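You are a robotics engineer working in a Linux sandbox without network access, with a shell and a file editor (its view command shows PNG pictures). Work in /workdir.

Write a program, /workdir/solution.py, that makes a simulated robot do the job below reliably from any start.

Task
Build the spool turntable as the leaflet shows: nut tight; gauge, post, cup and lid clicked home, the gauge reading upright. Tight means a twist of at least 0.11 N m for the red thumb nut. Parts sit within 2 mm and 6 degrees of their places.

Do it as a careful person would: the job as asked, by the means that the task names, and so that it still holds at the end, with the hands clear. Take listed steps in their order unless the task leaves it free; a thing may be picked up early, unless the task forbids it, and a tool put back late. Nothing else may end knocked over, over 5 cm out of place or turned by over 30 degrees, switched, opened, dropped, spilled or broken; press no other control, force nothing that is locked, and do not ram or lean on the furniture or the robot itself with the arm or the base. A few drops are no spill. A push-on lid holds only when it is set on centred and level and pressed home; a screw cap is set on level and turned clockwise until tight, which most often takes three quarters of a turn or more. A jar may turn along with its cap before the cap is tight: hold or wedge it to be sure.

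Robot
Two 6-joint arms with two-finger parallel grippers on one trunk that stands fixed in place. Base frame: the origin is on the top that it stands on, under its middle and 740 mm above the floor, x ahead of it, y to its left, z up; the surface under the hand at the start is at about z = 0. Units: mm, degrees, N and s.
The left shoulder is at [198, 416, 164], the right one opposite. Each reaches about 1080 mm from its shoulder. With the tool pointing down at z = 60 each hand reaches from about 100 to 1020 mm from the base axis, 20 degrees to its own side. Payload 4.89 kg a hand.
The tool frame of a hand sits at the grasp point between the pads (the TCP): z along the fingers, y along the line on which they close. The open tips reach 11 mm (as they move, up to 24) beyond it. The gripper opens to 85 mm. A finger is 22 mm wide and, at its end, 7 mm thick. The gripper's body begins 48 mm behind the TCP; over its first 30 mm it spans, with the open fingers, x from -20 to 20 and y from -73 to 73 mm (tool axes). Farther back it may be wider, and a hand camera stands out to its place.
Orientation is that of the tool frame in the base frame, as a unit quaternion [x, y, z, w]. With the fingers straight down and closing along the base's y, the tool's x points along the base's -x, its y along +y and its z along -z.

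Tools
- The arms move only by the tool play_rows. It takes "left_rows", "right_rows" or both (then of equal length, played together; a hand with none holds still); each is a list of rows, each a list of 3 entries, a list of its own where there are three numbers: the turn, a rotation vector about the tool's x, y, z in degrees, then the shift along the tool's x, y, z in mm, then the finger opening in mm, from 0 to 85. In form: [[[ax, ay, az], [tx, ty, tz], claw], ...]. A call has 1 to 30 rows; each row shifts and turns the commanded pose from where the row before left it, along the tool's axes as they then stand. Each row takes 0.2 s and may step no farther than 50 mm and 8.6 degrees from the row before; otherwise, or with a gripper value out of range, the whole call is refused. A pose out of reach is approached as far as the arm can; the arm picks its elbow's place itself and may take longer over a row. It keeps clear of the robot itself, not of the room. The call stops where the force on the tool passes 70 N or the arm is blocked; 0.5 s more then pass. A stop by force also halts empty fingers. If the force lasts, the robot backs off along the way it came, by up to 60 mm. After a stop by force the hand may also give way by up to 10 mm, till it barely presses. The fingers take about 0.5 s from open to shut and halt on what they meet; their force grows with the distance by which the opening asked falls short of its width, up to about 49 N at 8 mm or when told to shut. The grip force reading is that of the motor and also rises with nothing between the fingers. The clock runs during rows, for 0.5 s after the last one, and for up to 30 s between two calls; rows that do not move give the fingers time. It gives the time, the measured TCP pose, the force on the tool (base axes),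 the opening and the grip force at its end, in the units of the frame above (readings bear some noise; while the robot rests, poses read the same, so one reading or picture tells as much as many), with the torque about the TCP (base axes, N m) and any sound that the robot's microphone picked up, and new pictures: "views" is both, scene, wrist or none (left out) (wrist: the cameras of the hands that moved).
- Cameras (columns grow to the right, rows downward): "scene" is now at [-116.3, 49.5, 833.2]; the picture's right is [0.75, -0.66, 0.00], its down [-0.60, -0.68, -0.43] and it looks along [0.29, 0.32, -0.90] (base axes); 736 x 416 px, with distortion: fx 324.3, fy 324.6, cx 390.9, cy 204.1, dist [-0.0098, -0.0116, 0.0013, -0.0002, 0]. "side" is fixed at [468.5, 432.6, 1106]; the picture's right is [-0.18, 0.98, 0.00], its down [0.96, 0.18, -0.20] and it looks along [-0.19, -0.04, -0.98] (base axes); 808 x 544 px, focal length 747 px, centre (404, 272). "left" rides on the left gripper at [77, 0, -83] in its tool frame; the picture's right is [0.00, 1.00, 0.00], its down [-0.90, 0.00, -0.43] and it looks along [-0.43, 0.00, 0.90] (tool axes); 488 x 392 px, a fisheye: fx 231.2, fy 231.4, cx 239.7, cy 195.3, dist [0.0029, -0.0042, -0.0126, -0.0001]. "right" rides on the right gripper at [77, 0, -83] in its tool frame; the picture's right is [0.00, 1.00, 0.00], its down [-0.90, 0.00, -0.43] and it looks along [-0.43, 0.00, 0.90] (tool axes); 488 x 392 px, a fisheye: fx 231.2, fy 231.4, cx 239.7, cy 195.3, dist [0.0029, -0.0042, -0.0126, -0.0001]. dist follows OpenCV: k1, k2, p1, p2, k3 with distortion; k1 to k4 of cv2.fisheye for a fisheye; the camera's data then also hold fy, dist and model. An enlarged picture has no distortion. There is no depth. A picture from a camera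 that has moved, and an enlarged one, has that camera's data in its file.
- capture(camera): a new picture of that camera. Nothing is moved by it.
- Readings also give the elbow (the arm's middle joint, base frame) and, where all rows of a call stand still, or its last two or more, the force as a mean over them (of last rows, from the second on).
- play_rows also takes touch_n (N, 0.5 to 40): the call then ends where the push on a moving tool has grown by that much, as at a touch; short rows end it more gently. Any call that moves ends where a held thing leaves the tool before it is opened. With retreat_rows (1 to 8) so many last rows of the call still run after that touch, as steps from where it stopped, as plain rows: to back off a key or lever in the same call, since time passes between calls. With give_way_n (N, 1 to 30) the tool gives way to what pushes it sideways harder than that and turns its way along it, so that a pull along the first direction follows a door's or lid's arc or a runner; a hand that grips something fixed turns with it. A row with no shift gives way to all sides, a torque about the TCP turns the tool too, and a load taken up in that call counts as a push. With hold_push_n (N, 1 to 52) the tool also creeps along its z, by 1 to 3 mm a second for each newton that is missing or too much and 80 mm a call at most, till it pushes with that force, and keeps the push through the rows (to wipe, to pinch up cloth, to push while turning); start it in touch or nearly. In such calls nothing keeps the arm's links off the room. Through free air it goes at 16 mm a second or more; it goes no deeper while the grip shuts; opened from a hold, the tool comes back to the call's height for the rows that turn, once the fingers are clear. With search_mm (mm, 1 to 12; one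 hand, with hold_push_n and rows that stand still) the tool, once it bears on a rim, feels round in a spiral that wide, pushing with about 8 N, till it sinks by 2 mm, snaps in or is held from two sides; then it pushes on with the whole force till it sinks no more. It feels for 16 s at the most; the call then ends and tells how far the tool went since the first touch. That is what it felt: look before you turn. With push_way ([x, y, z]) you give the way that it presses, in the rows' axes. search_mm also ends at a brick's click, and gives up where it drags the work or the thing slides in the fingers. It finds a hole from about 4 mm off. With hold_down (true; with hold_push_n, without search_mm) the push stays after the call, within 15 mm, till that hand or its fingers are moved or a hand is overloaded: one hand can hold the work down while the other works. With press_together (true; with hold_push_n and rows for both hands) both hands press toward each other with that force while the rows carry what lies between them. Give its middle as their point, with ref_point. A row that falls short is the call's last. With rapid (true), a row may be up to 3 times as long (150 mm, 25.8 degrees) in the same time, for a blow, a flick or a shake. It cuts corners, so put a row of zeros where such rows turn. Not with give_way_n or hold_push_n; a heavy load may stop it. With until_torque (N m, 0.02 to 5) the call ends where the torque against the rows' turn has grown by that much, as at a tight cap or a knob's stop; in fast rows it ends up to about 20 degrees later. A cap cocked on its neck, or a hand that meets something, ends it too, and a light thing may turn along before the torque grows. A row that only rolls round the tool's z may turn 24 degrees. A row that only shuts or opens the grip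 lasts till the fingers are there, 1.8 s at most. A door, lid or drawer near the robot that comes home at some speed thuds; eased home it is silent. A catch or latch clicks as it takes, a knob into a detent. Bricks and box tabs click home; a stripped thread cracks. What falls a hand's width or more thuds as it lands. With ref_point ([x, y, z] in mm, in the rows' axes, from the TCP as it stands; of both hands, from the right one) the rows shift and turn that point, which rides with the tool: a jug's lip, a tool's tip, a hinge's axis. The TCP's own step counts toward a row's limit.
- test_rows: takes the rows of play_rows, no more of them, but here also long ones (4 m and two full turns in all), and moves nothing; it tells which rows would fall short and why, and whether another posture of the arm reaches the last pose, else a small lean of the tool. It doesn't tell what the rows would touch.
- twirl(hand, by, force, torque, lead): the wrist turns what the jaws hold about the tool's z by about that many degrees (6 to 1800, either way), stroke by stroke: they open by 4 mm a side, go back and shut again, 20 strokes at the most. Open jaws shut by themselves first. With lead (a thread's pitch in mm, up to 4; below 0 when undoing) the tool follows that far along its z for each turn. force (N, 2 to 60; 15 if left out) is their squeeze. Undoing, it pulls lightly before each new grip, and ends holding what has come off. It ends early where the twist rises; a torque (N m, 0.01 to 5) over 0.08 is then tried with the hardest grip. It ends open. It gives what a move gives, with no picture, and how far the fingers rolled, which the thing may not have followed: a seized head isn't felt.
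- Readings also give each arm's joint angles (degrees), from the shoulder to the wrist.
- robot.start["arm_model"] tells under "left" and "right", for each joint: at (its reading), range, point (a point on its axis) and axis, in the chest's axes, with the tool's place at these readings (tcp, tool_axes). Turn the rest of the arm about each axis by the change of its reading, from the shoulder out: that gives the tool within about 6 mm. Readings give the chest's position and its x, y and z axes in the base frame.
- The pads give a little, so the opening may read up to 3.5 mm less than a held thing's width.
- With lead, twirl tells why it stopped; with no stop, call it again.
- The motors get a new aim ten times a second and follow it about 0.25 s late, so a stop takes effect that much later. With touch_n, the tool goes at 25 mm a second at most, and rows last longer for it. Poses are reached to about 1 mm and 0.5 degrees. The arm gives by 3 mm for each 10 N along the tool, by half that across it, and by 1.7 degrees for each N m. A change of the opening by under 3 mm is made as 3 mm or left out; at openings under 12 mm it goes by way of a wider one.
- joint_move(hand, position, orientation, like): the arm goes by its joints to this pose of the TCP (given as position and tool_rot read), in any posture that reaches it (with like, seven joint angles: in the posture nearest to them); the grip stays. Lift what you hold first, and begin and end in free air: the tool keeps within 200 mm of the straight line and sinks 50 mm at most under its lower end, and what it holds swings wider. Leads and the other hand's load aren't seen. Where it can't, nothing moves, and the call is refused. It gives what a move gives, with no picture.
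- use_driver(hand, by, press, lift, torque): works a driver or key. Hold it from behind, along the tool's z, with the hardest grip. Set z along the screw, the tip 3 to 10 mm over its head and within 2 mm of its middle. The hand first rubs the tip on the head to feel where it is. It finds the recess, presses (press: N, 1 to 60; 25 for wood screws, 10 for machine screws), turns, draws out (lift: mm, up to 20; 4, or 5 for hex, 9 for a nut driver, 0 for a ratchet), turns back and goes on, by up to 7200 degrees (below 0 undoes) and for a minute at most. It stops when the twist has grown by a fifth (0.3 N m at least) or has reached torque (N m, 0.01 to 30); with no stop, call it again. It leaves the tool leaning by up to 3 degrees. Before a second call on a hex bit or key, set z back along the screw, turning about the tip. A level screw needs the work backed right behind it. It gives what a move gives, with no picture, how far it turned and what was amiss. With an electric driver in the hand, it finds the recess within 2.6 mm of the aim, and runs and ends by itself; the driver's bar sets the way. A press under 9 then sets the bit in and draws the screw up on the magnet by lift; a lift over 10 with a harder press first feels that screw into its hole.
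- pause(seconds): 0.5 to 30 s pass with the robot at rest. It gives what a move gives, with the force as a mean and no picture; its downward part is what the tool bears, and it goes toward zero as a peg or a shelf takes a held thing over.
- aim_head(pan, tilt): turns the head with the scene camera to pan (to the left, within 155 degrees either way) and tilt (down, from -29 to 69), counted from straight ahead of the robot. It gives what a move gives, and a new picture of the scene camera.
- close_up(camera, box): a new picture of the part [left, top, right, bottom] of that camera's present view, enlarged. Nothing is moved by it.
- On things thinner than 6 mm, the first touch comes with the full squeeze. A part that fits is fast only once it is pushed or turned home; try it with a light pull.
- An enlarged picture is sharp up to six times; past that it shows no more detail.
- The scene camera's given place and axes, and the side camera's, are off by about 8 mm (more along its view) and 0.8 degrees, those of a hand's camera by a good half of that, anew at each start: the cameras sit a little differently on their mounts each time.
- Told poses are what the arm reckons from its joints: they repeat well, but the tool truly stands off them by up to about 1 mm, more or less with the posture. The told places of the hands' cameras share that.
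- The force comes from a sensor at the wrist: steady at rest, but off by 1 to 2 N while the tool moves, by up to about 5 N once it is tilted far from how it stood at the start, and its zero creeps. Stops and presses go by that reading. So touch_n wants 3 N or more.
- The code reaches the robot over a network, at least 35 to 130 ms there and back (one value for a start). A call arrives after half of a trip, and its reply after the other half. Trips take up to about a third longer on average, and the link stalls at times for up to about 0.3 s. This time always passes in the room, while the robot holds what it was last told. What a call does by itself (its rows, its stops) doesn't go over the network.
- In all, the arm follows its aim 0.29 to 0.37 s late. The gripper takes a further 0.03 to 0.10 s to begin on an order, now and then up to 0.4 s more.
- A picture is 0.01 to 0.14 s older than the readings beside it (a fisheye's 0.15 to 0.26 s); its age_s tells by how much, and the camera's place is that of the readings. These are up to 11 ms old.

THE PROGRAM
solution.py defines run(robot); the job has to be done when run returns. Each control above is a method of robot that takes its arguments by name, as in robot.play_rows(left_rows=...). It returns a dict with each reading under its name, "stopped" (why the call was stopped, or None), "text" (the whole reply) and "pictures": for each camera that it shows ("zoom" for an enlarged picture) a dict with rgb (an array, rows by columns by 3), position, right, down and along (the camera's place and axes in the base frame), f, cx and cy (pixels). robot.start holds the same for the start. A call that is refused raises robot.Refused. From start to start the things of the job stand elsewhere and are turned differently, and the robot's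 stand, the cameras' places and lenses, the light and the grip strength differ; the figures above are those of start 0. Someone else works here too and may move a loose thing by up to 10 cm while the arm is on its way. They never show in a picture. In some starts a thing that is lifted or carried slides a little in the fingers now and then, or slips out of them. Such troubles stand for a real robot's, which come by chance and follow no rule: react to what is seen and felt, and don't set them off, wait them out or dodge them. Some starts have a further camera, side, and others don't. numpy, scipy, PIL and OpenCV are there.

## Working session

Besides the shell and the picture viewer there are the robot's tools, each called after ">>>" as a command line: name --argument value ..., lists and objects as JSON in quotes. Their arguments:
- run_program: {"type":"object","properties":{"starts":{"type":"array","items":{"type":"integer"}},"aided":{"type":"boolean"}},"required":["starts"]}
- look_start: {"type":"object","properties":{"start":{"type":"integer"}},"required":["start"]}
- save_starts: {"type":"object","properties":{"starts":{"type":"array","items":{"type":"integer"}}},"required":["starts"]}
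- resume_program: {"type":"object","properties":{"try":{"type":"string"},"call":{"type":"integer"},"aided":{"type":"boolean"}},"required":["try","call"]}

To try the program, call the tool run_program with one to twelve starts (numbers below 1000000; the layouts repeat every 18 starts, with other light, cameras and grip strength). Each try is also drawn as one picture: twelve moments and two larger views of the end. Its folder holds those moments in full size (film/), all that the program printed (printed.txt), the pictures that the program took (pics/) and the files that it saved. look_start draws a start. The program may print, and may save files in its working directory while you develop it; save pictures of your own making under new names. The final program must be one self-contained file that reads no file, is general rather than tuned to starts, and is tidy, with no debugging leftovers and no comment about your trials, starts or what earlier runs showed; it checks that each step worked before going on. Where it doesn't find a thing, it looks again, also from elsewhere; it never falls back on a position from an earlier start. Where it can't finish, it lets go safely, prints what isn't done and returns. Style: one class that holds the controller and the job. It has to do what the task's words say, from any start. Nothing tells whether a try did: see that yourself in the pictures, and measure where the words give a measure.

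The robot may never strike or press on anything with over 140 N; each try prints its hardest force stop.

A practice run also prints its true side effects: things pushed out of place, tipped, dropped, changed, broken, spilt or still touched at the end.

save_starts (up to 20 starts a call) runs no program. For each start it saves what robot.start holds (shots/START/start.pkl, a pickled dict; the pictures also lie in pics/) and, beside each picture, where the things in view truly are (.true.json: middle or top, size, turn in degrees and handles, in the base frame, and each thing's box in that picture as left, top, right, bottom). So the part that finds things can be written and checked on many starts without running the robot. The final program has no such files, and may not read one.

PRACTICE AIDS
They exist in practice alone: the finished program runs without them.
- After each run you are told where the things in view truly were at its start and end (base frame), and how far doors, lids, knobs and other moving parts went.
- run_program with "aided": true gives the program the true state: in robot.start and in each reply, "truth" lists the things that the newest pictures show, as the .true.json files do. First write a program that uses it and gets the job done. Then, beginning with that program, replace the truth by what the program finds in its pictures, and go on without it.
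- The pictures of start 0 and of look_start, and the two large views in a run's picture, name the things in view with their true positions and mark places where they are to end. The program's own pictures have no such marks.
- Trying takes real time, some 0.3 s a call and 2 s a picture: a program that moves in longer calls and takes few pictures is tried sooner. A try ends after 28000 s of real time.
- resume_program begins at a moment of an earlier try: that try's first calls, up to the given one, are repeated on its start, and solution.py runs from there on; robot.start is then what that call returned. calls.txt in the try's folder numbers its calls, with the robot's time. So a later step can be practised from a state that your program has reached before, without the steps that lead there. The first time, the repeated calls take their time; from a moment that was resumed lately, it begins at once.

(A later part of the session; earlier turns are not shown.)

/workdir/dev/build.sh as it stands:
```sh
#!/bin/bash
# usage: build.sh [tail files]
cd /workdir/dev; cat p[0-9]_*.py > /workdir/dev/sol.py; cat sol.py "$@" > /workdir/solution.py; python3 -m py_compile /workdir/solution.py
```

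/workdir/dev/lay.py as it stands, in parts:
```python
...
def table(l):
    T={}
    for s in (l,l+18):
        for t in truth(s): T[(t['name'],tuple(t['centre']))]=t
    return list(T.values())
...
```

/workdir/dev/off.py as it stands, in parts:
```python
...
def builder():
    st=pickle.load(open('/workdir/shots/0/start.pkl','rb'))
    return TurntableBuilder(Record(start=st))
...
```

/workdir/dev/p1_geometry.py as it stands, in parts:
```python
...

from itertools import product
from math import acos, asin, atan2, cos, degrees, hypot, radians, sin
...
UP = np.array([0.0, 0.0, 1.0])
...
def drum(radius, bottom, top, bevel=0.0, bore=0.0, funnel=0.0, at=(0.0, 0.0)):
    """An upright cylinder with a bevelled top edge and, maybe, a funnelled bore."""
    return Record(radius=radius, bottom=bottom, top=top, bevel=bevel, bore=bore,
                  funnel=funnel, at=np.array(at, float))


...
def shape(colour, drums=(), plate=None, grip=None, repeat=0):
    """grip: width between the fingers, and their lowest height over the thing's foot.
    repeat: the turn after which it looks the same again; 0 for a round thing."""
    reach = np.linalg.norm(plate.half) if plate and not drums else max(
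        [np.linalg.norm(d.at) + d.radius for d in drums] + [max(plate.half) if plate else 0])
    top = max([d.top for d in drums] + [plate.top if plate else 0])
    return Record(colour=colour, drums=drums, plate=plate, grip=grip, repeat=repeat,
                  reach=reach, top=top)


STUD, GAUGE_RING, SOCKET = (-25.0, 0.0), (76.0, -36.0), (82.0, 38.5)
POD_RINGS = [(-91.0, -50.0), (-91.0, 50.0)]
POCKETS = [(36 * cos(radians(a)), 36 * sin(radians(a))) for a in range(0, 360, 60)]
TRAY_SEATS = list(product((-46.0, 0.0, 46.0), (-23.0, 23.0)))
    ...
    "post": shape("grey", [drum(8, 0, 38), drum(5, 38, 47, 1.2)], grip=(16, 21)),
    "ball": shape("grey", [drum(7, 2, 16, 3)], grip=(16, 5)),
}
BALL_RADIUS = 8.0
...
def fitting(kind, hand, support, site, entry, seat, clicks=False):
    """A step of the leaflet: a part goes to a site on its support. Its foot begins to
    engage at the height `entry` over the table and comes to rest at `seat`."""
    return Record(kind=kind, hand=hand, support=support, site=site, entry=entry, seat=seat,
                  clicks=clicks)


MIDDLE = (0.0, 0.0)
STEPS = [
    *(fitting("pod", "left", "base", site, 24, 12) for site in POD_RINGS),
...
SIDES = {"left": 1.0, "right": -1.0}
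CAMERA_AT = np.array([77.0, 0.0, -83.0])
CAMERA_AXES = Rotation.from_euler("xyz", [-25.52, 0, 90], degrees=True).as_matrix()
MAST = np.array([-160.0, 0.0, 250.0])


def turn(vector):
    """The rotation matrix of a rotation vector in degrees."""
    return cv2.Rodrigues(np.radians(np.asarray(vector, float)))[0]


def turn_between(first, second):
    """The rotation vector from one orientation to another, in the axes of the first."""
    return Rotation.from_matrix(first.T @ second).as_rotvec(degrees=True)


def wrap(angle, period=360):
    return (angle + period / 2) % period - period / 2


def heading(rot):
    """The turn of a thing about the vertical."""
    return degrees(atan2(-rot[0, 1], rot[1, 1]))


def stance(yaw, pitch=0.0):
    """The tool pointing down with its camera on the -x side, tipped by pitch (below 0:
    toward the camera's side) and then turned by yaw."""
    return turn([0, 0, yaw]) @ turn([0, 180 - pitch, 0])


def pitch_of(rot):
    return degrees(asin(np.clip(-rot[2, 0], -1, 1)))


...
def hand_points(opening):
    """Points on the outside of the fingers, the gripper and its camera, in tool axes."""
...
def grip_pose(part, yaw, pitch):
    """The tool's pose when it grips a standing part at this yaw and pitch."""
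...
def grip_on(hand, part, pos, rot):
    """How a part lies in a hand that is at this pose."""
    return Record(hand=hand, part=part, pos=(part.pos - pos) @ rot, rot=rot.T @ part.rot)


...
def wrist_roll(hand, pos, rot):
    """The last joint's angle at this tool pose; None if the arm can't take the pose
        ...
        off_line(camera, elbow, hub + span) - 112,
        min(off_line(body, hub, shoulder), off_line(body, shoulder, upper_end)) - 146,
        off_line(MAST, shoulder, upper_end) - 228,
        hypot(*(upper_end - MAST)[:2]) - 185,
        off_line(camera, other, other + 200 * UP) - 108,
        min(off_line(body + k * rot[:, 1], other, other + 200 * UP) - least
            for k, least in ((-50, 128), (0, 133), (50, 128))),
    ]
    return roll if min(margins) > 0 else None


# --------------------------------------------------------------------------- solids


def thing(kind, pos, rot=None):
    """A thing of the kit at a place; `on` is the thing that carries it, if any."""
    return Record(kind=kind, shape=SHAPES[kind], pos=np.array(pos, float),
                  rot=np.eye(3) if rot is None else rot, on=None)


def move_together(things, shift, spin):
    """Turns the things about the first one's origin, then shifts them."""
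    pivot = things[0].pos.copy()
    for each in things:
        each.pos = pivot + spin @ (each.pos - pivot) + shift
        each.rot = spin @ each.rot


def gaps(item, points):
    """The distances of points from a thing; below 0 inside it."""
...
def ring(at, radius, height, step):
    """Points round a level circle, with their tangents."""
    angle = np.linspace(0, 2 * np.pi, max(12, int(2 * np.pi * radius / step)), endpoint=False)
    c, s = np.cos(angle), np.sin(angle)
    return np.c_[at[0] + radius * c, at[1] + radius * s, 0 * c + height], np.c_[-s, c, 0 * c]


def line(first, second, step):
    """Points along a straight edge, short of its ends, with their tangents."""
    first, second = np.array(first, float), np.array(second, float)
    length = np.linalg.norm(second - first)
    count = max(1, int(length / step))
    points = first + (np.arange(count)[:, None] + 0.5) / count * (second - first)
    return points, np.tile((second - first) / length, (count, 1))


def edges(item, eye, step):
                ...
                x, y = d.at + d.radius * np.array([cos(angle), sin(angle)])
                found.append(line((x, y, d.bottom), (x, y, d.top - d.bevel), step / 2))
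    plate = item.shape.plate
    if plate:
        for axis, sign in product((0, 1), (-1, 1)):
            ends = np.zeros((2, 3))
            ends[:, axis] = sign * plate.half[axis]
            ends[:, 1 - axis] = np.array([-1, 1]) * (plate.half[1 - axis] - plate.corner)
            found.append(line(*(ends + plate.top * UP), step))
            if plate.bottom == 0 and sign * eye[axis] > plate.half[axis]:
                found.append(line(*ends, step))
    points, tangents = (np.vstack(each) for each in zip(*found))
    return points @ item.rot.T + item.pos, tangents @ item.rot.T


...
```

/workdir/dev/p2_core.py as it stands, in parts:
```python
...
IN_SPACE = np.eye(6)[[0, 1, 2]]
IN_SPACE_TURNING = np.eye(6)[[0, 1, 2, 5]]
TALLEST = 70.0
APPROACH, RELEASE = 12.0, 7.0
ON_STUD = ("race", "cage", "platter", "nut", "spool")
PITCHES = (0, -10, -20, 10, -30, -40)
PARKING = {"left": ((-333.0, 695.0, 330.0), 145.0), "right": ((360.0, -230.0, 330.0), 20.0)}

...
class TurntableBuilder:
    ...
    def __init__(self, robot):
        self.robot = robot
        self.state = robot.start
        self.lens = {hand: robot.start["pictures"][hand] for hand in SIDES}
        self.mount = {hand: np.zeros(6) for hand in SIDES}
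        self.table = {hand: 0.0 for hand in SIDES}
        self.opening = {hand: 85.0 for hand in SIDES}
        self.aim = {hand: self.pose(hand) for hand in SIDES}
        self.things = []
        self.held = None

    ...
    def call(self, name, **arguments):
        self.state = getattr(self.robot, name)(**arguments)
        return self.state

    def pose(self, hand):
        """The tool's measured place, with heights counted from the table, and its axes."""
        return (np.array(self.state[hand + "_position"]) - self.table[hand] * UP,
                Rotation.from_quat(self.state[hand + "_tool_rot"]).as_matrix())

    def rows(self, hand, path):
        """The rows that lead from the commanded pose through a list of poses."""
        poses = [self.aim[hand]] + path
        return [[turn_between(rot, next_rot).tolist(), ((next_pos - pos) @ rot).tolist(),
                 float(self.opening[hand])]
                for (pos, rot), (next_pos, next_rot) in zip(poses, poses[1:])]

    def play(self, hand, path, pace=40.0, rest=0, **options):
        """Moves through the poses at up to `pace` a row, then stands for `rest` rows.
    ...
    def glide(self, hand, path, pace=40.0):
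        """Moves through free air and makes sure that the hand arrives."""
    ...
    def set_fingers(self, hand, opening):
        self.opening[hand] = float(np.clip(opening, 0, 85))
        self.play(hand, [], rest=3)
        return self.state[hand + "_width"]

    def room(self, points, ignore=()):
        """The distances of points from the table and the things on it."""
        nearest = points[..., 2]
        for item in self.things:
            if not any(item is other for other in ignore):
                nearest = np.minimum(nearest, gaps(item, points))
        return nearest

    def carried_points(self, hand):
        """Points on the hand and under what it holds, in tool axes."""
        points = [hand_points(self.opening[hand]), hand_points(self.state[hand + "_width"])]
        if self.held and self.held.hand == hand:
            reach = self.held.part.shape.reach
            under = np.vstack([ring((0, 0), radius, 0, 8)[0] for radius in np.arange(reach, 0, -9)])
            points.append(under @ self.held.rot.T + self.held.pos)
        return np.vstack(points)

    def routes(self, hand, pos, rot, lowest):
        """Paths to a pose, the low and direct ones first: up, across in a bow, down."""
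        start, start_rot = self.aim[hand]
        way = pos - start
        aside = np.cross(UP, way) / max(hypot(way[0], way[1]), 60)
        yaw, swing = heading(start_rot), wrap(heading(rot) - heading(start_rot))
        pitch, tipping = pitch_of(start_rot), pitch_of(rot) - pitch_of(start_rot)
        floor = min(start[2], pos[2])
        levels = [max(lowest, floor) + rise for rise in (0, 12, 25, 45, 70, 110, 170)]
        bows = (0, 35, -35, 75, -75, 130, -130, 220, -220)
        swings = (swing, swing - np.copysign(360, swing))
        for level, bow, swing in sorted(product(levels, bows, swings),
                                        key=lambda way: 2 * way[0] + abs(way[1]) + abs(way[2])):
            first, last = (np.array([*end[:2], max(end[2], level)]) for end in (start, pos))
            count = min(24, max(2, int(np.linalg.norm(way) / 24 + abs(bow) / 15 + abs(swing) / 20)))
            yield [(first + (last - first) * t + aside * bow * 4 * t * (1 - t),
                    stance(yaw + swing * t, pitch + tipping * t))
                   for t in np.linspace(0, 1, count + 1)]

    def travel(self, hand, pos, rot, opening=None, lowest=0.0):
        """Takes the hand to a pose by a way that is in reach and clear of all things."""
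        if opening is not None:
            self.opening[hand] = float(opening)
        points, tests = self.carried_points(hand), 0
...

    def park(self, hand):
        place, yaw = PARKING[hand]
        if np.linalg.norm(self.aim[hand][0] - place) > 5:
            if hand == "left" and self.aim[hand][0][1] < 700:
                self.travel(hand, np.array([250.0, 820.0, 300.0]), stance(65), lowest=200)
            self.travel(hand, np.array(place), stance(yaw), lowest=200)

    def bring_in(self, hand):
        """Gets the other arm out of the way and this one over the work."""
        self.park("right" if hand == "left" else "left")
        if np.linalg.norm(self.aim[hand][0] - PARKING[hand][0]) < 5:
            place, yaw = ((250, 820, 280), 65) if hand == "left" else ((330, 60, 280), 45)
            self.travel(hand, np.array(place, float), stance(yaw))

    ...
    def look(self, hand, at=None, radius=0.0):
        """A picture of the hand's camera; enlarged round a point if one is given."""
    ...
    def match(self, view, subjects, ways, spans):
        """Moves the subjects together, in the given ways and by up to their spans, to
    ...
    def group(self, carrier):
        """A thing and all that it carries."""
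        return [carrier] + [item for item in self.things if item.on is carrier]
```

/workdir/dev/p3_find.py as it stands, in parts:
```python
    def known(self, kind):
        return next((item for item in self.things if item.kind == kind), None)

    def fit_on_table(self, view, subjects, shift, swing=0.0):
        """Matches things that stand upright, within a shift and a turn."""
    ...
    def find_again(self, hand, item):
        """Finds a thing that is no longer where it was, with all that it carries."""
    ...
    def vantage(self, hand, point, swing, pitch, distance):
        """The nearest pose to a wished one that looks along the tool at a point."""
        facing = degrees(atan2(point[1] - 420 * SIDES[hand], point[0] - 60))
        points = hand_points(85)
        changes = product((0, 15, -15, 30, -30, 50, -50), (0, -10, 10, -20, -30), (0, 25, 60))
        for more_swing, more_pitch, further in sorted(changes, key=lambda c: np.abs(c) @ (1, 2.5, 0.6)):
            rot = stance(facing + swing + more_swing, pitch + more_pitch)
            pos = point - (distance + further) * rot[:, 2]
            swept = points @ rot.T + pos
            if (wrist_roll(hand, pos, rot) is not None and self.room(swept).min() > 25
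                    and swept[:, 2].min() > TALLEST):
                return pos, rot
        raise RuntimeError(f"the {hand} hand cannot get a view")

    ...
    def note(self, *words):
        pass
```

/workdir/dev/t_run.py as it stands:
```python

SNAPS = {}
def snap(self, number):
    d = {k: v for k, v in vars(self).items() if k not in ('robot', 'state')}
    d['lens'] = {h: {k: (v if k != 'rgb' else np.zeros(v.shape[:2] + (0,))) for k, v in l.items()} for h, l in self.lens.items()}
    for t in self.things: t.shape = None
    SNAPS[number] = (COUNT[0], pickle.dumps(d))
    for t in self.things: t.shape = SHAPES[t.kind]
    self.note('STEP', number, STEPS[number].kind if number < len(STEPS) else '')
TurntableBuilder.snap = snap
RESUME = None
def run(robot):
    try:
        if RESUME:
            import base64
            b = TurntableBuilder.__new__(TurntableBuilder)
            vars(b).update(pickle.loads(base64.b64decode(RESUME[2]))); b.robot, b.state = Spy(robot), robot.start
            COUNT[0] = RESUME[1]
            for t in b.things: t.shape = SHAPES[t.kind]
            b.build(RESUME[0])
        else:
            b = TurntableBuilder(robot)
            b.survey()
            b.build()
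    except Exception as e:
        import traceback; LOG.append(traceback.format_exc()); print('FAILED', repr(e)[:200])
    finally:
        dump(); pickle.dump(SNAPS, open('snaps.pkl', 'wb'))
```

```bash
cd /workdir/dev && python3 - <<'E'
s=open('p1_geometry.py').read()
s=s.replace('''    "ball": shape(''','''    "stud": shape("grey", [drum(5, 12, 62)], grip=(10, 36)),
    "column": shape("grey", [drum(75, 0, 30), drum(66, 30, 220)]),
    "mast": shape("grey", [drum(46, 0, 115), drum(36, 90, 115, at=(42, 0)),
                           drum(30, 115, 300, at=(-10, 0))]),
    "ball": shape(''')
s=s.replace('''MAST = np.array([-160.0, 0.0, 250.0])
''','''MAST = np.array([-160.0, 0.0, 250.0])
FIXTURES = [("column", (60, 420, 0)), ("column", (60, -420, 0)), ("mast", (0, 0, 0))]
''')
s=s.replace('''            found.append(line(*(ends + plate.top * UP), step))
            if plate.bottom == 0 and sign * eye[axis] > plate.half[axis]:
                found.append(line(*ends, step))
''','''            side_seen = plate.bottom == 0 and sign * eye[axis] > plate.half[axis]
            found.append(line(*(ends + (0 if side_seen else plate.top) * UP), step))
''')
s=s.replace('''STEPS = [''','''SUPPORTS = {"base": MIDDLE, "race": STUD, "cage": STUD, "platter": STUD, "post": SOCKET, "cup": SOCKET}
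STEPS = [''')
open('p1_geometry.py','w').write(s)

s=open('p2_core.py').read()
a=s.index('    def room(self'); b=s.index('    def park(self')
s=s[:a]+'''    def room(self, points, ignore=()):
        """The distances of points from the table and the things on it, up to 40."""
        nearest = np.minimum(points[..., 2], 40)
        for item in self.things:
            near = np.linalg.norm(points[..., :2] - item.pos[:2], axis=-1) < item.shape.span + 40
            if near.any() and not any(item is other for other in ignore):
                nearest[near] = np.minimum(nearest[near], gaps(item, points[near]))
        return nearest

    def carried_points(self, hand):
        """Points on the hand and on what it holds, in tool axes."""
        points = [hand_points(self.opening[hand])] if not self.held else []
        points.append(hand_points(self.state[hand + "_width"]))
        if self.held and self.held.hand == hand:
            points.append(skin(self.held.part.shape) @ self.held.rot.T + self.held.pos)
        return np.vstack(points)

    def routes(self, hand, pos, rot, lowest):
        """Ways to a pose that keep low but clear of all things, the best ones first."""
        start, start_rot = self.aim[hand]
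        way = pos - start
        aside = np.cross(UP, way) / max(hypot(way[0], way[1]), 60)
        yaw, swing = heading(start_rot), wrap(heading(rot) - heading(start_rot))
        pitch, tipping = pitch_of(start_rot), pitch_of(rot) - pitch_of(start_rot)
        points, ignore = self.carried_points(hand), [self.held.part] if self.held else []
        ends = [self.room(points @ axes.T + place + CLEARANCE * UP, ignore).min() - 0.5
                for place, axes in (self.aim[hand], (pos, rot))]
        found = []
        for detour, swing in ((0, swing), (300, swing - np.copysign(360, swing))):
            for bow in (0, 20, -20, 45, -45, 80, -80, 130, -130, 220, -220):
                found.sort(key=lambda each: each[0])
                while found and found[0][0] <= detour + abs(bow):
                    yield found.pop(0)[1]
                count = min(26, 2 + int(np.linalg.norm(way) / 12 + abs(bow) / 8 + abs(swing) / 12))
                shares = np.linspace(0, 1, count + 1)[:, None]
                places = start + way * shares + aside * bow * 4 * shares * (1 - shares)
                places[:, 2] = floor = max(lowest, min(start[2], pos[2]))
                axes = [stance(yaw + swing * t, pitch + tipping * t) for t in shares[:, 0]]
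                swept = np.array([points @ each.T for each in axes])
                needs = np.min([np.minimum(CLEARANCE, least + np.linalg.norm((places - end)[:, :2], axis=1) / 5)
                                for least, end in zip(ends, (start, pos))], axis=0)
                low = np.ones(count + 1, bool)
                while low.any() and places[:, 2].max() < floor + 150:
                    low[low] = self.room(swept[low] + places[low, None], ignore).min(1) < needs[low]
                    places[low, 2] += 4
                heights = np.r_[start[2], places[:, 2], pos[2]]
                places[:, 2] = np.max([heights[:-2], heights[1:-1], heights[2:]], axis=0)
                path = list(zip(places, axes))
                rolls = [wrist_roll(hand, *pose) for pose in path[1:]]
                if not low.any() and None not in rolls and np.abs(np.diff(rolls)).max() < 90:
                    found.append((detour + abs(bow) + 5 * (places[:, 2].mean() - floor), path))
        yield from (path for _, path in sorted(found, key=lambda each: each[0]))

    def travel(self, hand, pos, rot, opening=None, lowest=0.0):
        """Takes the hand to a pose by a way that is in reach and clear of all things."""
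        if opening is not None:
            self.opening[hand] = float(opening)
        for path in self.routes(hand, pos, rot, lowest):
            path.append((pos, rot))
            verdict = self.robot.test_rows(**{hand + "_rows": self.rows(hand, path)})["text"]
            if "fall short" not in verdict:
                return self.glide(hand, path, 16.0 if self.held else 45.0)
        raise RuntimeError(f"no clear way for the {hand} hand")

'''+s[b:]
s=s.replace("TALLEST = 70.0\n","TALLEST = 70.0\nCLEARANCE = 7.0\n")
s=s.replace("        self.things = []\n        self.held = None","        self.things = [thing(*each) for each in FIXTURES]\n        self.held = None")
s=s.replace('''        return [carrier] + [item for item in self.things if item.on is carrier]''','''        return [carrier] + [item for item in self.things if item.on is carrier]''')
open('p2_core.py','w').write(s)

s=open('p1_geometry.py').read()
s=s.replace("reach=reach, top=top)","reach=reach, top=top, span=hypot(reach, max(top, 0.7 * reach if plate else 0)))")
s=s.replace('''def line(first''','''def skin(form):
    """Points on the underside and round the rims of a round part, in its own axes."""
    widest = max(form.drums, key=lambda d: d.radius)
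    rims = [(radius, 0) for radius in np.arange(widest.radius, 0, -9)]
    rims += [(d.radius, d.top) for d in form.drums if d.radius]
    return np.vstack([ring(MIDDLE, radius, height, 8)[0] for radius, height in rims])


def line(first''')
open('p1_geometry.py','w').write(s)

s=open('p3_find.py').read()
s=s.replace("            self.things = []\n","            del self.things[len(FIXTURES):]\n").replace("        self.things = []\n","        del self.things[len(FIXTURES):]\n")
s=s.replace('''            if (wrist_roll(hand, pos, rot) is not None and self.room(swept).min() > 25
                    and swept[:, 2].min() > TALLEST):''','''            sight_line = np.linspace(pos + rot @ CAMERA_AT, point + 25 * UP, 12)
            if (wrist_roll(hand, pos, rot) is not None and swept[:, 2].min() > TALLEST
                    and self.room(swept).min() > 25 and self.room(sight_line).min() > 15):''')
open('p3_find.py','w').write(s)
E
cat > p4_job.py <<'E'

    # ----------------------------------------------------------------------- planning

    def effort(self, hand, pos, rot, opening, rise, ignore=()):
        """How awkward it is to come straight down to a pose: infinite if it is out of
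        reach or the hand would touch something, else more the less room there is."""
        rolls = [wrist_roll(hand, pos + height * UP, rot) for height in (0, rise)]
        if None in rolls:
            return np.inf
        points = hand_points(opening) @ rot.T + pos
        exact, raised = self.room(np.array([points, points + 9 * UP]), ignore).min(1)
        if exact < 0.4:
            return np.inf
        return 20 / min(raised, 10) + abs(rolls[0]) / 90 + 2 * (not well_in_reach(hand, pos, rot))

    def mounted(self, kind):
        return next((item for item in self.group(self.known("base")) if item.kind == kind), None)

    def loose(self, kind):
        """The part of this kind that is to be mounted next."""
        base = self.known("base")
        parts = [item for item in self.things if item.kind == kind and item.on is not base]
        return min(parts, key=lambda item: np.linalg.norm(item.pos - base.pos))

    def goal(self, step):
        """Where the foot of a step's part is to end."""
        support = self.mounted(step.support)
        return np.array([*(support.pos + support.rot @ (*step.site, 0))[:2], step.seat])

    def seating(self, step, grip):
        """The easiest tool pose that seats a part held in this grip, and its effort."""
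        goal, form = self.goal(step), grip.part.shape
        poses = []
        for yaw in range(0, 360, form.repeat or 15):
            if step.kind == "ball":
                centre = grip.pos + BALL_RADIUS * grip.rot[:, 2]
                for pitch in PITCHES:
                    rot = stance(yaw, pitch)
                    pos = goal + BALL_RADIUS * UP - rot @ centre
                    lowest = (hand_points(form.grip[0]) @ rot[2]).min() + pos[2]
                    poses.append((pos + max(0, step.entry + 1.5 - lowest) * UP, rot))
            else:
                rot = self.known("base").rot @ turn([0, 0, yaw]) @ grip.rot.T
                poses.append((goal - rot @ grip.pos, rot))
        efforts = [self.effort(step.hand, pos, rot, form.grip[0] + RELEASE, step.hover - step.seat,
                               [grip.part]) + abs(pitch_of(rot)) / 15 for pos, rot in poses]
        return min(efforts), poses[int(np.argmin(efforts))]

    def plan(self, step, part):
        """The yaw and pitch at which a part is most easily both picked up and seated."""
        best, least = None, np.inf
        for pitch in (0,) if step.kind == "nut" else PITCHES:
            seatings = {}
            for yaw in range(0, 360, 15):
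                pos, rot = grip_pose(part, yaw, pitch)
                effort = abs(pitch) / 15 + self.effort(
                    step.hand, pos, rot, part.shape.grip[0] + APPROACH, TALLEST, [part])
                if effort < least:
                    key = yaw % (part.shape.repeat or 15)
                    if key not in seatings:
                        seatings[key] = self.seating(step, grip_on(step.hand, part, pos, rot))[0]
                    if effort + seatings[key] < least:
                        best, least = (yaw, pitch), effort + seatings[key]
        self.note('plan', step.kind, best, float(least))
        return best

    def workplace(self, steps):
        """The smallest shift of the base, over free table, that brings the steps in reach."""
        base = self.known("base")
        subjects = self.group(base)
        rim = np.vstack([line((*first, 6), (*second, 6), 8)[0] for first, second in
                         zip(BASE_CORNERS, np.roll(BASE_CORNERS, 1, 0))]) @ base.rot.T + base.pos
        others = [item for item in self.things if all(item is not each for each in subjects)]
        shifts = sorted((np.array([x, y, 0.0]) for x, y in product(range(-160, 161, 10), repeat=2)),
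                        key=np.linalg.norm)

        def gap(shift):
            return min(gaps(item, rim + shift - [0, 0, 4]).min() for item in others)

        for wanted in (20, 3):
            for shift in shifts:
                if (all(in_reach(step, base.pos + shift, base.rot) for step in steps)
                        and gap(shift) > wanted
                        and all(gap(share * shift) > min(3, gap(0 * shift) - 1)
                                for share in np.linspace(0, 1, 8))):
                    return shift
        raise RuntimeError("there is no free place for the base within reach")

    # ----------------------------------------------------------------------- handling

    def close_look(self, hand, item, margin):
        """An enlarged picture that takes in a part and a margin round it."""
        middle = item.pos + item.shape.top / 2 * item.rot[:, 2]
        return self.look(hand, middle, hypot(item.shape.reach, item.shape.top / 2) + margin)

    def sight(self, hand, part, shift):
        """Matches a standing part in a close picture; returns whether it is there."""
        before = part.pos, part.rot
        score = self.fit_on_table(self.close_look(hand, part, shift + 4), [part], shift)
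        self.note('sight', part.kind, score, part.pos - before[0], heading(part.rot))
        if score < 0.45:
            part.pos, part.rot = before
        return score >= 0.45

    def sight_base(self, hand, shift, swing):
        """Matches the base with all that is on it; returns whether it is there."""
        subjects = self.group(self.known("base"))
        before = subjects[0].pos, subjects[0].rot
        score = self.fit_on_table(self.look(hand), subjects, shift, swing)
        self.note('base', score, subjects[0].pos - before[0], subjects[0].pos, heading(subjects[0].rot))
        if score < 0.3:
            move_together(subjects, before[0] - subjects[0].pos, before[1] @ subjects[0].rot.T)
        return score >= 0.3

    def locate_base(self, hand):
        """Goes to where the whole base is in plain view and finds just where it stands."""
        for _ in range(3):
            base = self.known("base")
            self.bring_in(hand)
            self.travel(hand, *self.vantage(hand, base.pos + 40 * UP, 0, -15, 110), 85, TALLEST + 45)
            if self.sight_base(hand, 10, 5):
                return
            self.find_again(hand, base)
        raise RuntimeError("the base cannot be made out")

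    def grasp(self, hand, part, pos, rot):
        """Comes down on a part from just above it and closes the fingers."""
        self.glide(hand, [(np.array([*pos[:2], self.aim[hand][0][2] - 6]), rot)])
        if self.play(hand, [(pos, rot)], pace=4, rest=2, touch_n=6):
            raise RuntimeError(f"the fingers met something on their way to the {part.kind}")
        self.set_fingers(hand, 0)
        self.play(hand, [], rest=2)
        width = self.state[hand + "_width"]
        self.note('grip', part.kind, width, np.array(self.state[hand + "_ft_force"]), self.pose(hand)[0] - pos)
        if not -6 < width - part.shape.grip[0] < 2:
            raise RuntimeError(f"the fingers did not close on the {part.kind}")

    def shift_base(self, steps):
        """Slides the base, by its stud or platter, to where the steps are in reach."""
        base, shift = self.known("base"), self.workplace(steps)
        best, least = None, np.inf
        for hand, yaw, pitch in product(SIDES, range(0, 360, 15), (20, *PITCHES)):
            handle = self.mounted("platter") or thing("stud", base.pos + base.rot @ (*STUD, 0))
            pos, rot = grip_pose(handle, yaw, pitch)
            if well_in_reach(hand, pos + shift, rot):
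                effort = abs(pitch) / 15 + 3 * (hand != steps[0].hand) + self.effort(
                    hand, pos, rot, handle.shape.grip[0] + 20, 50, [handle])
                if effort < least:
                    best, least = (hand, yaw, pitch), effort
        self.note('shift', shift, best, float(least))
        if best is None:
            raise RuntimeError("the base is out of reach")
        hand = best[0]
        self.locate_base(hand)
        for _ in range(2):
            handle = self.mounted("platter") or thing("stud", base.pos + base.rot @ (*STUD, 0))
            pos, rot = grip_pose(handle, *best[1:])
            self.travel(hand, pos + 45 * UP, rot, handle.shape.grip[0] + 20, TALLEST + 25)
        if not self.sight_base(hand, 4, 2):
            raise RuntimeError("the base was moved")
        self.grasp(hand, handle, pos, rot)
        stopped = self.play(hand, [(pos + shift, rot)], pace=5, rest=2, touch_n=25)
        move_together(self.group(base), (self.pose(hand)[0] - pos) * [1, 1, 0], np.eye(3))
        self.note('shifted', stopped, np.array(self.state[hand + "_ft_force"]))
        self.set_fingers(hand, handle.shape.grip[0] + 20)
        self.glide(hand, [(self.aim[hand][0] + 45 * UP, rot)], 15)

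    def pick(self, step, part):
        """Grips a part and measures how it lies in the hand."""
        hand, (width, low) = step.hand, part.shape.grip
        for _ in range(4):
            choice = self.plan(step, part)
            if choice is None:
                raise RuntimeError(f"no way to grip the {part.kind}")
            pos, rot = grip_pose(part, *choice)
            self.travel(hand, pos + (part.shape.top - low + 16) * UP, rot, width + APPROACH, TALLEST + 25)
            expected = heading(part.rot)
            if not self.sight(hand, part, 7):
                self.find_again(hand, part.on or part)
            elif abs(wrap(heading(part.rot) - expected, part.shape.repeat or 1)) < 10:
                break
        else:
            raise RuntimeError(f"the {part.kind} was not where it seemed to be")
        self.grasp(hand, part, *grip_pose(part, *choice))
        self.sight(hand, part, 2.5)
        part.on, self.held = None, grip_on(hand, part, *self.pose(hand))
        self.note('held', self.held.pos)
        self.check_grip()

    def check_grip(self):
        """Looks at the part in the hand and takes account of any slide in the fingers."""
        grip = self.held
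        part = grip.part
        pos, rot = self.pose(grip.hand)
        part.pos, part.rot = pos + rot @ grip.pos, rot @ grip.rot
        view = self.close_look(grip.hand, part, 6)
        before = part.pos
        ways = np.zeros((4, 6))
        ways[:3, :3], ways[3, 3:] = view.rot.T, view.rot[:, 1]
        score = self.match(view, [part], ways, (3, 1, 4, 4))
        self.note('in hand', score, (part.pos - before) @ view.rot, turn_between(view.rot @ grip.rot, part.rot))

    def take_aim(self, step):
        """Carries the part to just short of its site and measures where that is."""
        hand, reach = step.hand, self.held.part.shape.reach
        effort, (pos, rot) = self.seating(step, self.held)
        if effort == np.inf:
            raise RuntimeError(f"no way to seat the {step.kind}")
        hover = pos + (step.hover - step.seat) * UP
        back = turn([0, 0, heading(rot)])[:, 0]
        points = self.carried_points(hand) @ rot.T
        stops = [hover + distance * back + rise * UP for distance in (reach + 30, reach + 15, 15, 0)
                 for rise in (0, 15, 30)]
        self.travel(hand, next((stop for stop in stops if well_in_reach(hand, stop, rot)
                                and self.room(points + stop, [self.held.part]).min() > CLEARANCE), hover), rot)
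        self.check_grip()
        goal = self.goal(step)
        if not self.sight_base(hand, 4, 2):
            raise RuntimeError("the base was moved")
        support = self.mounted(step.support)
        view = self.look(hand, self.goal(step) + (step.entry - step.seat) * UP,
                         32 if support.shape.reach < 30 or step.support == "base" else 60)
        before = support.pos
        subjects = self.group(support)
        score = self.fit_on_table(view, subjects, 2, 4 if step.support == "cage" else 0)
        self.note('support', score, (support.pos - before) @ view.rot)
        return pos + self.goal(step) - goal, rot

    def press(self, hand, force, **options):
        """Pushes straight down with a force; returns whether something snapped in."""
        down = -self.aim[hand][1][2]
        self.play(hand, [], rest=10, hold_push_n=force, push_way=down.tolist(), **options)
        self.aim[hand] = self.pose(hand)
        return "snap" in self.state["text"]

    def place(self, step):
        """Carries the held part to its site, seats it and lets go."""
        hand, grip, base = step.hand, self.held, self.known("base")
        part = grip.part
        pos, rot = self.take_aim(step)
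        depth = step.entry - step.seat

        def left():
            return self.pose(hand)[0][2] - pos[2]

        self.travel(hand, pos + (step.hover - step.seat) * UP, rot)
        self.note('over', self.pose(hand)[0] - pos)
        stopped = self.play(hand, [(pos - UP, rot)], pace=2.5, rest=2, touch_n=5)
        self.note('lowered', stopped, self.pose(hand)[0] - pos, np.array(self.state[hand + "_ft_force"]))
        if step.kind != "nut" and left() > 1.5:
            self.press(hand, 12)
            self.note('pressed', self.pose(hand)[0] - pos, np.array(self.state[hand + "_ft_force"]))
            if left() > depth - 1.5:
                self.press(hand, 12, search_mm=3)
                self.note('searched', self.pose(hand)[0] - pos, np.array(self.state[hand + "_ft_force"]))
        if step.clicks or (step.kind != "nut" and left() > 1.5):
            snapped = self.press(hand, 46 if step.clicks else 30)
            self.note('pressed hard', snapped, self.pose(hand)[0] - pos, np.array(self.state[hand + "_ft_force"]))
        if step.kind == "nut":
            for _ in range(3):
                self.call("twirl", hand=hand, by=1800, force=30, torque=0.18, lead=1.0)
                self.aim[hand] = self.pose(hand)
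                self.note('twirl', self.pose(hand)[0] - pos)
        self.set_fingers(hand, part.shape.grip[0] + RELEASE)
        part.pos, part.on, self.held = self.goal(step), base, None
        part.rot = base.rot
        here, rot = self.aim[hand]
        self.glide(hand, [(here + (part.shape.top + 10) * UP, rot)], 15)
        self.sight_base(hand, 4, 2)
        before = part.pos
        score = self.match(self.close_look(hand, part, 8), [part], IN_SPACE, (3, 3, 4))
        self.note('placed', score, part.pos - before)
        part.pos = before

    def build(self, first=0):
        for number, step in enumerate(STEPS[first:], first):
            self.snap(number)
            if not number or step.hand != STEPS[number - 1].hand:
                self.locate_base(step.hand)
            base = self.known("base")
            ahead = list(takewhile(lambda each: each.hand == step.hand, STEPS[number:]))
            if not all(in_reach(each, base.pos, base.rot) for each in ahead):
                self.shift_base(STEPS[number:])
                self.locate_base(step.hand)
            self.pick(step, self.loose(step.kind))
            self.place(step)
        self.park("right")
E
python3 - <<'E'
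s=open('/workdir/dev/p1_geometry.py').read()
s=s.replace("from itertools import product","from itertools import product, takewhile")
s=s.replace('''    return Record(kind=kind, hand=hand, support=support, site=site, entry=entry, seat=seat,
                  clicks=clicks)''','''    where = np.add(SUPPORTS[support], site)
    hover = max(entry, 63 if tuple(where) == STUD else 0) + 9
    return Record(kind=kind, hand=hand, support=support, site=site, where=where, hover=hover,
                  entry=entry, seat=seat, clicks=clicks)''')
s=s.replace('''POCKETS = [''','''BASE_CORNERS = [(110, 70), (-110, 70), (-110, -70), (110, -70)]
POCKETS = [''')
s=s.replace('''    return roll if min(margins) > 0 else None
''','''    return roll if min(margins) > 0 else None


def well_in_reach(hand, pos, rot):
    """Whether the arm can take this pose and those a little to each side of it."""
    return all(wrist_roll(hand, pos + way, rot) is not None
               for way in ((10, 0, 0), (-10, 0, 0), (0, 10, 0), (0, -10, 0)))


def in_reach(step, pos, rot):
    """Whether a step's hand gets to its site while the base stands at this pose."""
    part = thing(step.kind, pos + rot @ (*step.where, step.seat))
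    return any(well_in_reach(step.hand, *grip_pose(part, yaw, pitch))
               for pitch in ((0,) if step.kind == "nut" else PITCHES) for yaw in range(0, 360, 30))
''')
s=s.replace('''MAST = np.array([-160.0, 0.0, 250.0])
''','''MAST = np.array([-160.0, 0.0, 250.0])
PITCHES = (0, -10, -20, 10, -30, -40)
''')
open('/workdir/dev/p1_geometry.py','w').write(s)
s=open('/workdir/dev/p2_core.py').read()
s=s.replace('''ON_STUD = ("race", "cage", "platter", "nut", "spool")
PITCHES = (0, -10, -20, 10, -30, -40)
''','')
open('/workdir/dev/p2_core.py','w').write(s)
E
./build.sh t_rec.py t_run.py
cat > pl.py <<'E'
from off import *
from lay import table
N={'turntable base':'base','race disc':'race','ball cage':'cage','desiccant pod':'pod','spool platter':'platter','sample spool':'spool','red thumb nut':'nut','wiper post':'post','felt plug':'felt'}
def layout(l):
    b=builder()
    for t in table(l):
        k=N.get(t['name'])
        if k and not any(np.linalg.norm(u.pos[:2]-t['centre'][:2])<5 for u in b.things): b.things.append(thing(k,[*t['centre'][:2],0],turn([0,0,t['yaw']])))
    return b
if __name__=='__main__':
  for l in range(18):
    b=layout(l); base=b.known('base'); t0=time.time()
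    bad=[s.kind for s in STEPS if not in_reach(s,base.pos,base.rot)]
    try: sh=b.workplace(STEPS[11:]) if bad else None
    except RuntimeError as e: sh=e
    print(l,base.pos[:2],bad,sh,'%.1fs'%(time.time()-t0))
E
python3 pl.py
```

```text
0 [312. 419.] ['nut'] [-10.   0.   0.] 0.0s
1 [258. 436.] ['nut'] [ 30. -20.   0.] 0.2s
2 [252. 443.] ['nut'] [ 30. -30.   0.] 5.8s
3 [298. 423.] ['nut'] [-10.   0.   0.] 0.0s
4 [210. 419.] ['ball', 'nut'] [ 50. -10.   0.] 0.7s
5 [306. 430.] ['nut'] [-10. -10.   0.] 0.0s
6 [312. 441.] ['nut'] [ 20. -30.   0.] 0.2s
7 [283. 423.] ['nut'] [  0. -10.   0.] 0.1s
8 [309. 429.] ['nut'] [-10. -10.   0.] 0.0s
9 [272. 415.] [] None 0.0s
10 [303. 426.] ['nut'] [  0. -10.   0.] 4.7s
11 [251. 424.] ['nut'] [ 20. -10.   0.] 0.1s
12 [249. 432.] ['nut'] [ 40. -20.   0.] 0.4s
13 [366. 432.] ['nut'] [-40. -20.   0.] 4.2s
14 [242. 417.] ['nut'] [  0. -20.   0.] 0.1s
15 [295. 429.] ['nut'] [  0. -10.   0.] 0.1s
16 [243. 418.] ['nut'] [ 30. -10.   0.] 0.3s
17 [311. 438.] ['nut'] [-10. -20.   0.] 0.1s
```

```bash
cd /workdir/dev && python3 - <<'E'
s=open('p1_geometry.py').read()
s=s.replace('''def well_in_reach(hand, pos, rot):''','''def well_in_reach(hand, pos, rot, spare=8.0):''')
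s=s.replace('''pos + way, rot) is not None
               for way in ((10, 0, 0), (-10, 0, 0), (0, 10, 0), (0, -10, 0)))''','''pos + spare * np.array(way), rot) is not None
               for way in ((1, 0, 0), (-1, 0, 0), (0, 1, 0), (0, -1, 0)))''')
s=s.replace("def in_reach(step, pos, rot):","def in_reach(step, pos, rot, spare=8.0):").replace("*grip_pose(part, yaw, pitch))\n","*grip_pose(part, yaw, pitch), spare)\n")
open('p1_geometry.py','w').write(s)
s=open('p4_job.py').read()
s=s.replace("in_reach(step, base.pos + shift, base.rot) for step in steps)","in_reach(step, base.pos + shift, base.rot, 16) for step in steps)")
s=s.replace('''                if (all(in_reach(step, base.pos + shift, base.rot, 16) for step in steps)
                        and gap(shift) > wanted
''','''                if (gap(shift) > wanted
                        and all(in_reach(step, base.pos + shift, base.rot, 16) for step in steps)
''')
s=s.replace("for wanted in (20, 3):\n            for shift in shifts:","for wanted, shift in sorted(product((20, 3), shifts),\n                                    key=lambda each: np.linalg.norm(each[1]) - 1.5 * each[0]):\n            if True:")
s=s.replace('''            if True:
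                if (gap(shift) > wanted
                        and all(in_reach(step, base.pos + shift, base.rot, 16) for step in steps)
                        and all(gap(share * shift) > min(3, gap(0 * shift) - 1)
                                for share in np.linspace(0, 1, 8))):
                    return shift''','''            if (gap(shift) > wanted
                    and all(in_reach(step, base.pos + shift, base.rot, 16) for step in steps)
                    and all(gap(share * shift) > min(3, gap(0 * shift) - 1)
                            for share in np.linspace(0, 1, 8))):
                return shift''')
s=s.replace('''        shifts = sorted((np.array([x, y, 0.0]) for x, y in product(range(-160, 161, 10), repeat=2)),
                        key=np.linalg.norm)''','''        shifts = [np.array([x, y, 0.0]) for x, y in product(range(-160, 161, 8), repeat=2)]''')
open('p4_job.py','w').write(s)
E
./build.sh t_rec.py t_run.py; python3 pl.py | awk '{printf "%s | ", $0} END {print ""}' | sed "s/\['nut'\]//g; s/  */ /g"
```

```text
0 [312. 419.] [] None 0.0s | 1 [258. 436.] [ 48. -24. 0.] 0.5s | 2 [252. 443.] [ 32. -32. 0.] 1.1s | 3 [298. 423.] [] None 0.0s | 4 [210. 419.] [ 8. -32. 0.] 0.6s | 5 [306. 430.] [ -8. -16. 0.] 0.4s | 6 [312. 441.] [-16. -24. 0.] 0.4s | 7 [283. 423.] [] None 0.0s | 8 [309. 429.] [ 16. -24. 0.] 0.1s | 9 [272. 415.] [] None 0.0s | 10 [303. 426.] [-16. -8. 0.] 0.1s | 11 [251. 424.] [32. -8. 0.] 0.2s | 12 [249. 432.] [ 40. -24. 0.] 0.4s | 13 [366. 432.] [-48. -24. 0.] 0.8s | 14 [242. 417.] [ 16. -16. 0.] 0.2s | 15 [295. 429.] [ 8. -16. 0.] 0.1s | 16 [243. 418.] [40. -8. 0.] 0.4s | 17 [311. 438.] [-16. -24. 0.] 0.1s | 
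```

>>> run_program --starts '[11,7,9]'

```text
start 11: the program ran to its end; ended at 951 s after 509 calls; force stops 0; side effects: turn felt is still touched; picture: runs/021_start11/film.png
truly, at the start (base frame, mm): turntable base middle [251.0, 424.0, 31.0], turned -96.0 degrees; race disc middle [88.0, 546.0, 7.0], turned -103.0 degrees; ball cage middle [170.0, 781.0, 7.0], turned -44.0 degrees; spool platter middle [90.0, 280.0, 10.0], turned -85.0 degrees; sample spool middle [376.0, 106.0, 22.0], turned -82.0 degrees; steel ball middle [284.0, 699.0, 13.0], turned -89.0 degrees; steel ball middle [285.0, 653.0, 13.0], turned -89.0 degrees; steel ball middle [285.0, 607.0, 13.0], turned -89.0 degrees; steel ball middle [330.0, 699.0, 13.0], turned -89.0 degrees; steel ball middle [331.0, 653.0, 13.0], turned -89.0 degrees; steel ball middle [331.0, 607.0, 13.0], turned -89.0 degrees; felt plug middle [274.0, 207.0, 9.0], turned -117.0 degrees; desiccant pod middle [197.0, 664.0, 20.0], turned -101.0 degrees; desiccant pod middle [279.0, 785.0, 20.0], turned -105.0 degrees; red thumb nut middle [159.0, 106.0, 7.0], turned -89.0 degrees; wiper post middle [296.0, 272.0, 24.0], turned -107.0 degrees
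truly, at the end (base frame, mm): turntable base middle [247.0, 398.0, 31.0], turned -97.0 degrees; race disc middle [251.0, 423.0, 19.0], turned -125.0 degrees; ball cage middle [251.0, 422.0, 22.0], turned -136.0 degrees; spool platter middle [250.0, 423.0, 40.0], turned -55.0 degrees; sample spool middle [376.0, 106.0, 22.0], turned -82.0 degrees; steel ball middle [217.0, 432.0, 23.0], turned 169.0 degrees; steel ball middle [278.0, 449.0, 23.0], turned -166.0 degrees; steel ball middle [260.0, 387.0, 23.0], turned 50.0 degrees; steel ball middle [226.0, 398.0, 23.0], turned -126.0 degrees; steel ball middle [241.0, 459.0, 23.0], turned -123.0 degrees; steel ball middle [287.0, 413.0, 23.0], turned 127.0 degrees; felt plug middle [275.0, 207.0, 9.0], turned -117.0 degrees; desiccant pod middle [209.0, 495.0, 32.0], turned 178.0 degrees; desiccant pod middle [308.0, 482.0, 32.0], turned -127.0 degrees; red thumb nut middle [152.0, 377.0, 7.0], turned 61.0 degrees; wiper post middle [279.0, 314.0, 36.0], turned -99.0 degrees
FAILED RuntimeError('the fingers did not close on the felt')

start 7: the program ran to its end; ended at 52 s after 26 calls; force stops 0; side effects: none; picture: runs/021_start7/film.png
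truly, at the start (base frame, mm): turntable base middle [283.0, 423.0, 31.0], turned -92.0 degrees; race disc middle [81.0, 553.0, 7.0], turned -96.0 degrees; ball cage middle [131.0, 770.0, 7.0], turned -64.0 degrees; spool platter middle [98.0, 248.0, 10.0], turned -115.0 degrees; sample spool middle [433.0, 120.0, 22.0], turned -123.0 degrees; steel ball middle [312.0, 699.0, 13.0], turned -85.0 degrees; steel ball middle [316.0, 653.0, 13.0], turned -85.0 degrees; steel ball middle [320.0, 607.0, 13.0], turned -85.0 degrees; steel ball middle [358.0, 703.0, 13.0], turned -85.0 degrees; steel ball middle [362.0, 657.0, 13.0], turned -85.0 degrees; steel ball middle [366.0, 611.0, 13.0], turned -85.0 degrees; felt plug middle [391.0, 313.0, 9.0], turned -92.0 degrees; desiccant pod middle [243.0, 779.0, 20.0], turned -76.0 degrees; desiccant pod middle [426.0, 739.0, 20.0], turned -74.0 degrees; red thumb nut middle [108.0, 125.0, 7.0], turned -59.0 degrees; wiper post middle [257.0, 223.0, 24.0], turned -86.0 degrees
truly, at the end (base frame, mm): turntable base middle [283.0, 423.0, 31.0], turned -92.0 degrees; race disc middle [81.0, 553.0, 7.0], turned -96.0 degrees; ball cage middle [131.0, 770.0, 7.0], turned -64.0 degrees; spool platter middle [98.0, 248.0, 10.0], turned -115.0 degrees; sample spool middle [433.0, 120.0, 22.0], turned -123.0 degrees; steel ball middle [312.0, 699.0, 13.0], turned -85.0 degrees; steel ball middle [316.0, 653.0, 13.0], turned -85.0 degrees; steel ball middle [320.0, 607.0, 13.0], turned -85.0 degrees; steel ball middle [358.0, 703.0, 13.0], turned -85.0 degrees; steel ball middle [362.0, 657.0, 13.0], turned -85.0 degrees; steel ball middle [366.0, 611.0, 13.0], turned -85.0 degrees; felt plug middle [391.0, 313.0, 9.0],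 turned -92.0 degrees; desiccant pod middle [243.0, 779.0, 20.0], turned -76.0 degrees; desiccant pod middle [426.0, 739.0, 20.0], turned -74.0 degrees; red thumb nut middle [108.0, 125.0, 7.0], turned -59.0 degrees; wiper post middle [257.0, 223.0, 24.0], turned -86.0 degrees
FAILED RuntimeError('the right hand cannot get a view')

start 9: the program ran to its end; ended at 135 s after 70 calls; force stops 0; side effects: none; picture: runs/021_start9/film.png
truly, at the start (base frame, mm): turntable base middle [272.0, 415.0, 31.0], turned -94.0 degrees; race disc middle [114.0, 621.0, 7.0], turned -96.0 degrees; ball cage middle [105.0, 785.0, 7.0], turned -56.0 degrees; spool platter middle [66.0, 285.0, 10.0], turned -83.0 degrees; sample spool middle [424.0, 142.0, 22.0], turned -90.0 degrees; steel ball middle [302.0, 696.0, 13.0], turned -100.0 degrees; steel ball middle [294.0, 650.0, 13.0], turned -100.0 degrees; steel ball middle [286.0, 605.0, 13.0], turned -100.0 degrees; steel ball middle [347.0, 688.0, 13.0], turned -100.0 degrees; steel ball middle [339.0, 643.0, 13.0], turned -100.0 degrees; steel ball middle [332.0, 597.0, 13.0], turned -100.0 degrees; felt plug middle [250.0, 166.0, 9.0], turned -58.0 degrees; desiccant pod middle [302.0, 801.0, 20.0], turned -53.0 degrees; desiccant pod middle [233.0, 825.0, 20.0], turned -101.0 degrees; red thumb nut middle [140.0, 164.0, 7.0], turned -87.0 degrees; wiper post middle [275.0, 240.0, 24.0], turned -68.0 degrees
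truly, at the end (base frame, mm): turntable base middle [272.0, 415.0, 31.0], turned -94.0 degrees; race disc middle [114.0, 621.0, 7.0], turned -96.0 degrees; ball cage middle [138.0, 879.0, 7.0], turned -56.0 degrees; spool platter middle [66.0, 285.0, 10.0], turned -83.0 degrees; sample spool middle [424.0, 142.0, 22.0], turned -90.0 degrees; steel ball middle [302.0, 696.0, 13.0], turned -100.0 degrees; steel ball middle [294.0, 650.0, 13.0], turned -100.0 degrees; steel ball middle [286.0, 605.0, 13.0], turned -100.0 degrees; steel ball middle [347.0, 688.0, 13.0], turned -100.0 degrees; steel ball middle [339.0, 643.0, 13.0], turned -100.0 degrees; steel ball middle [332.0, 597.0, 13.0], turned -100.0 degrees; felt plug middle [250.0, 166.0, 9.0], turned -58.0 degrees; desiccant pod middle [302.0, 801.0, 20.0], turned -53.0 degrees; desiccant pod middle [233.0, 825.0, 20.0], turned -101.0 degrees; red thumb nut middle [140.0, 164.0, 7.0], turned -87.0 degrees; wiper post middle [275.0, 240.0, 24.0], turned -68.0 degrees
FAILED RuntimeError('the left hand was stopped: stopped in row 10 (left hand): the arm was blocked (hand on something outside); the commanded pose is now the measured one')
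```

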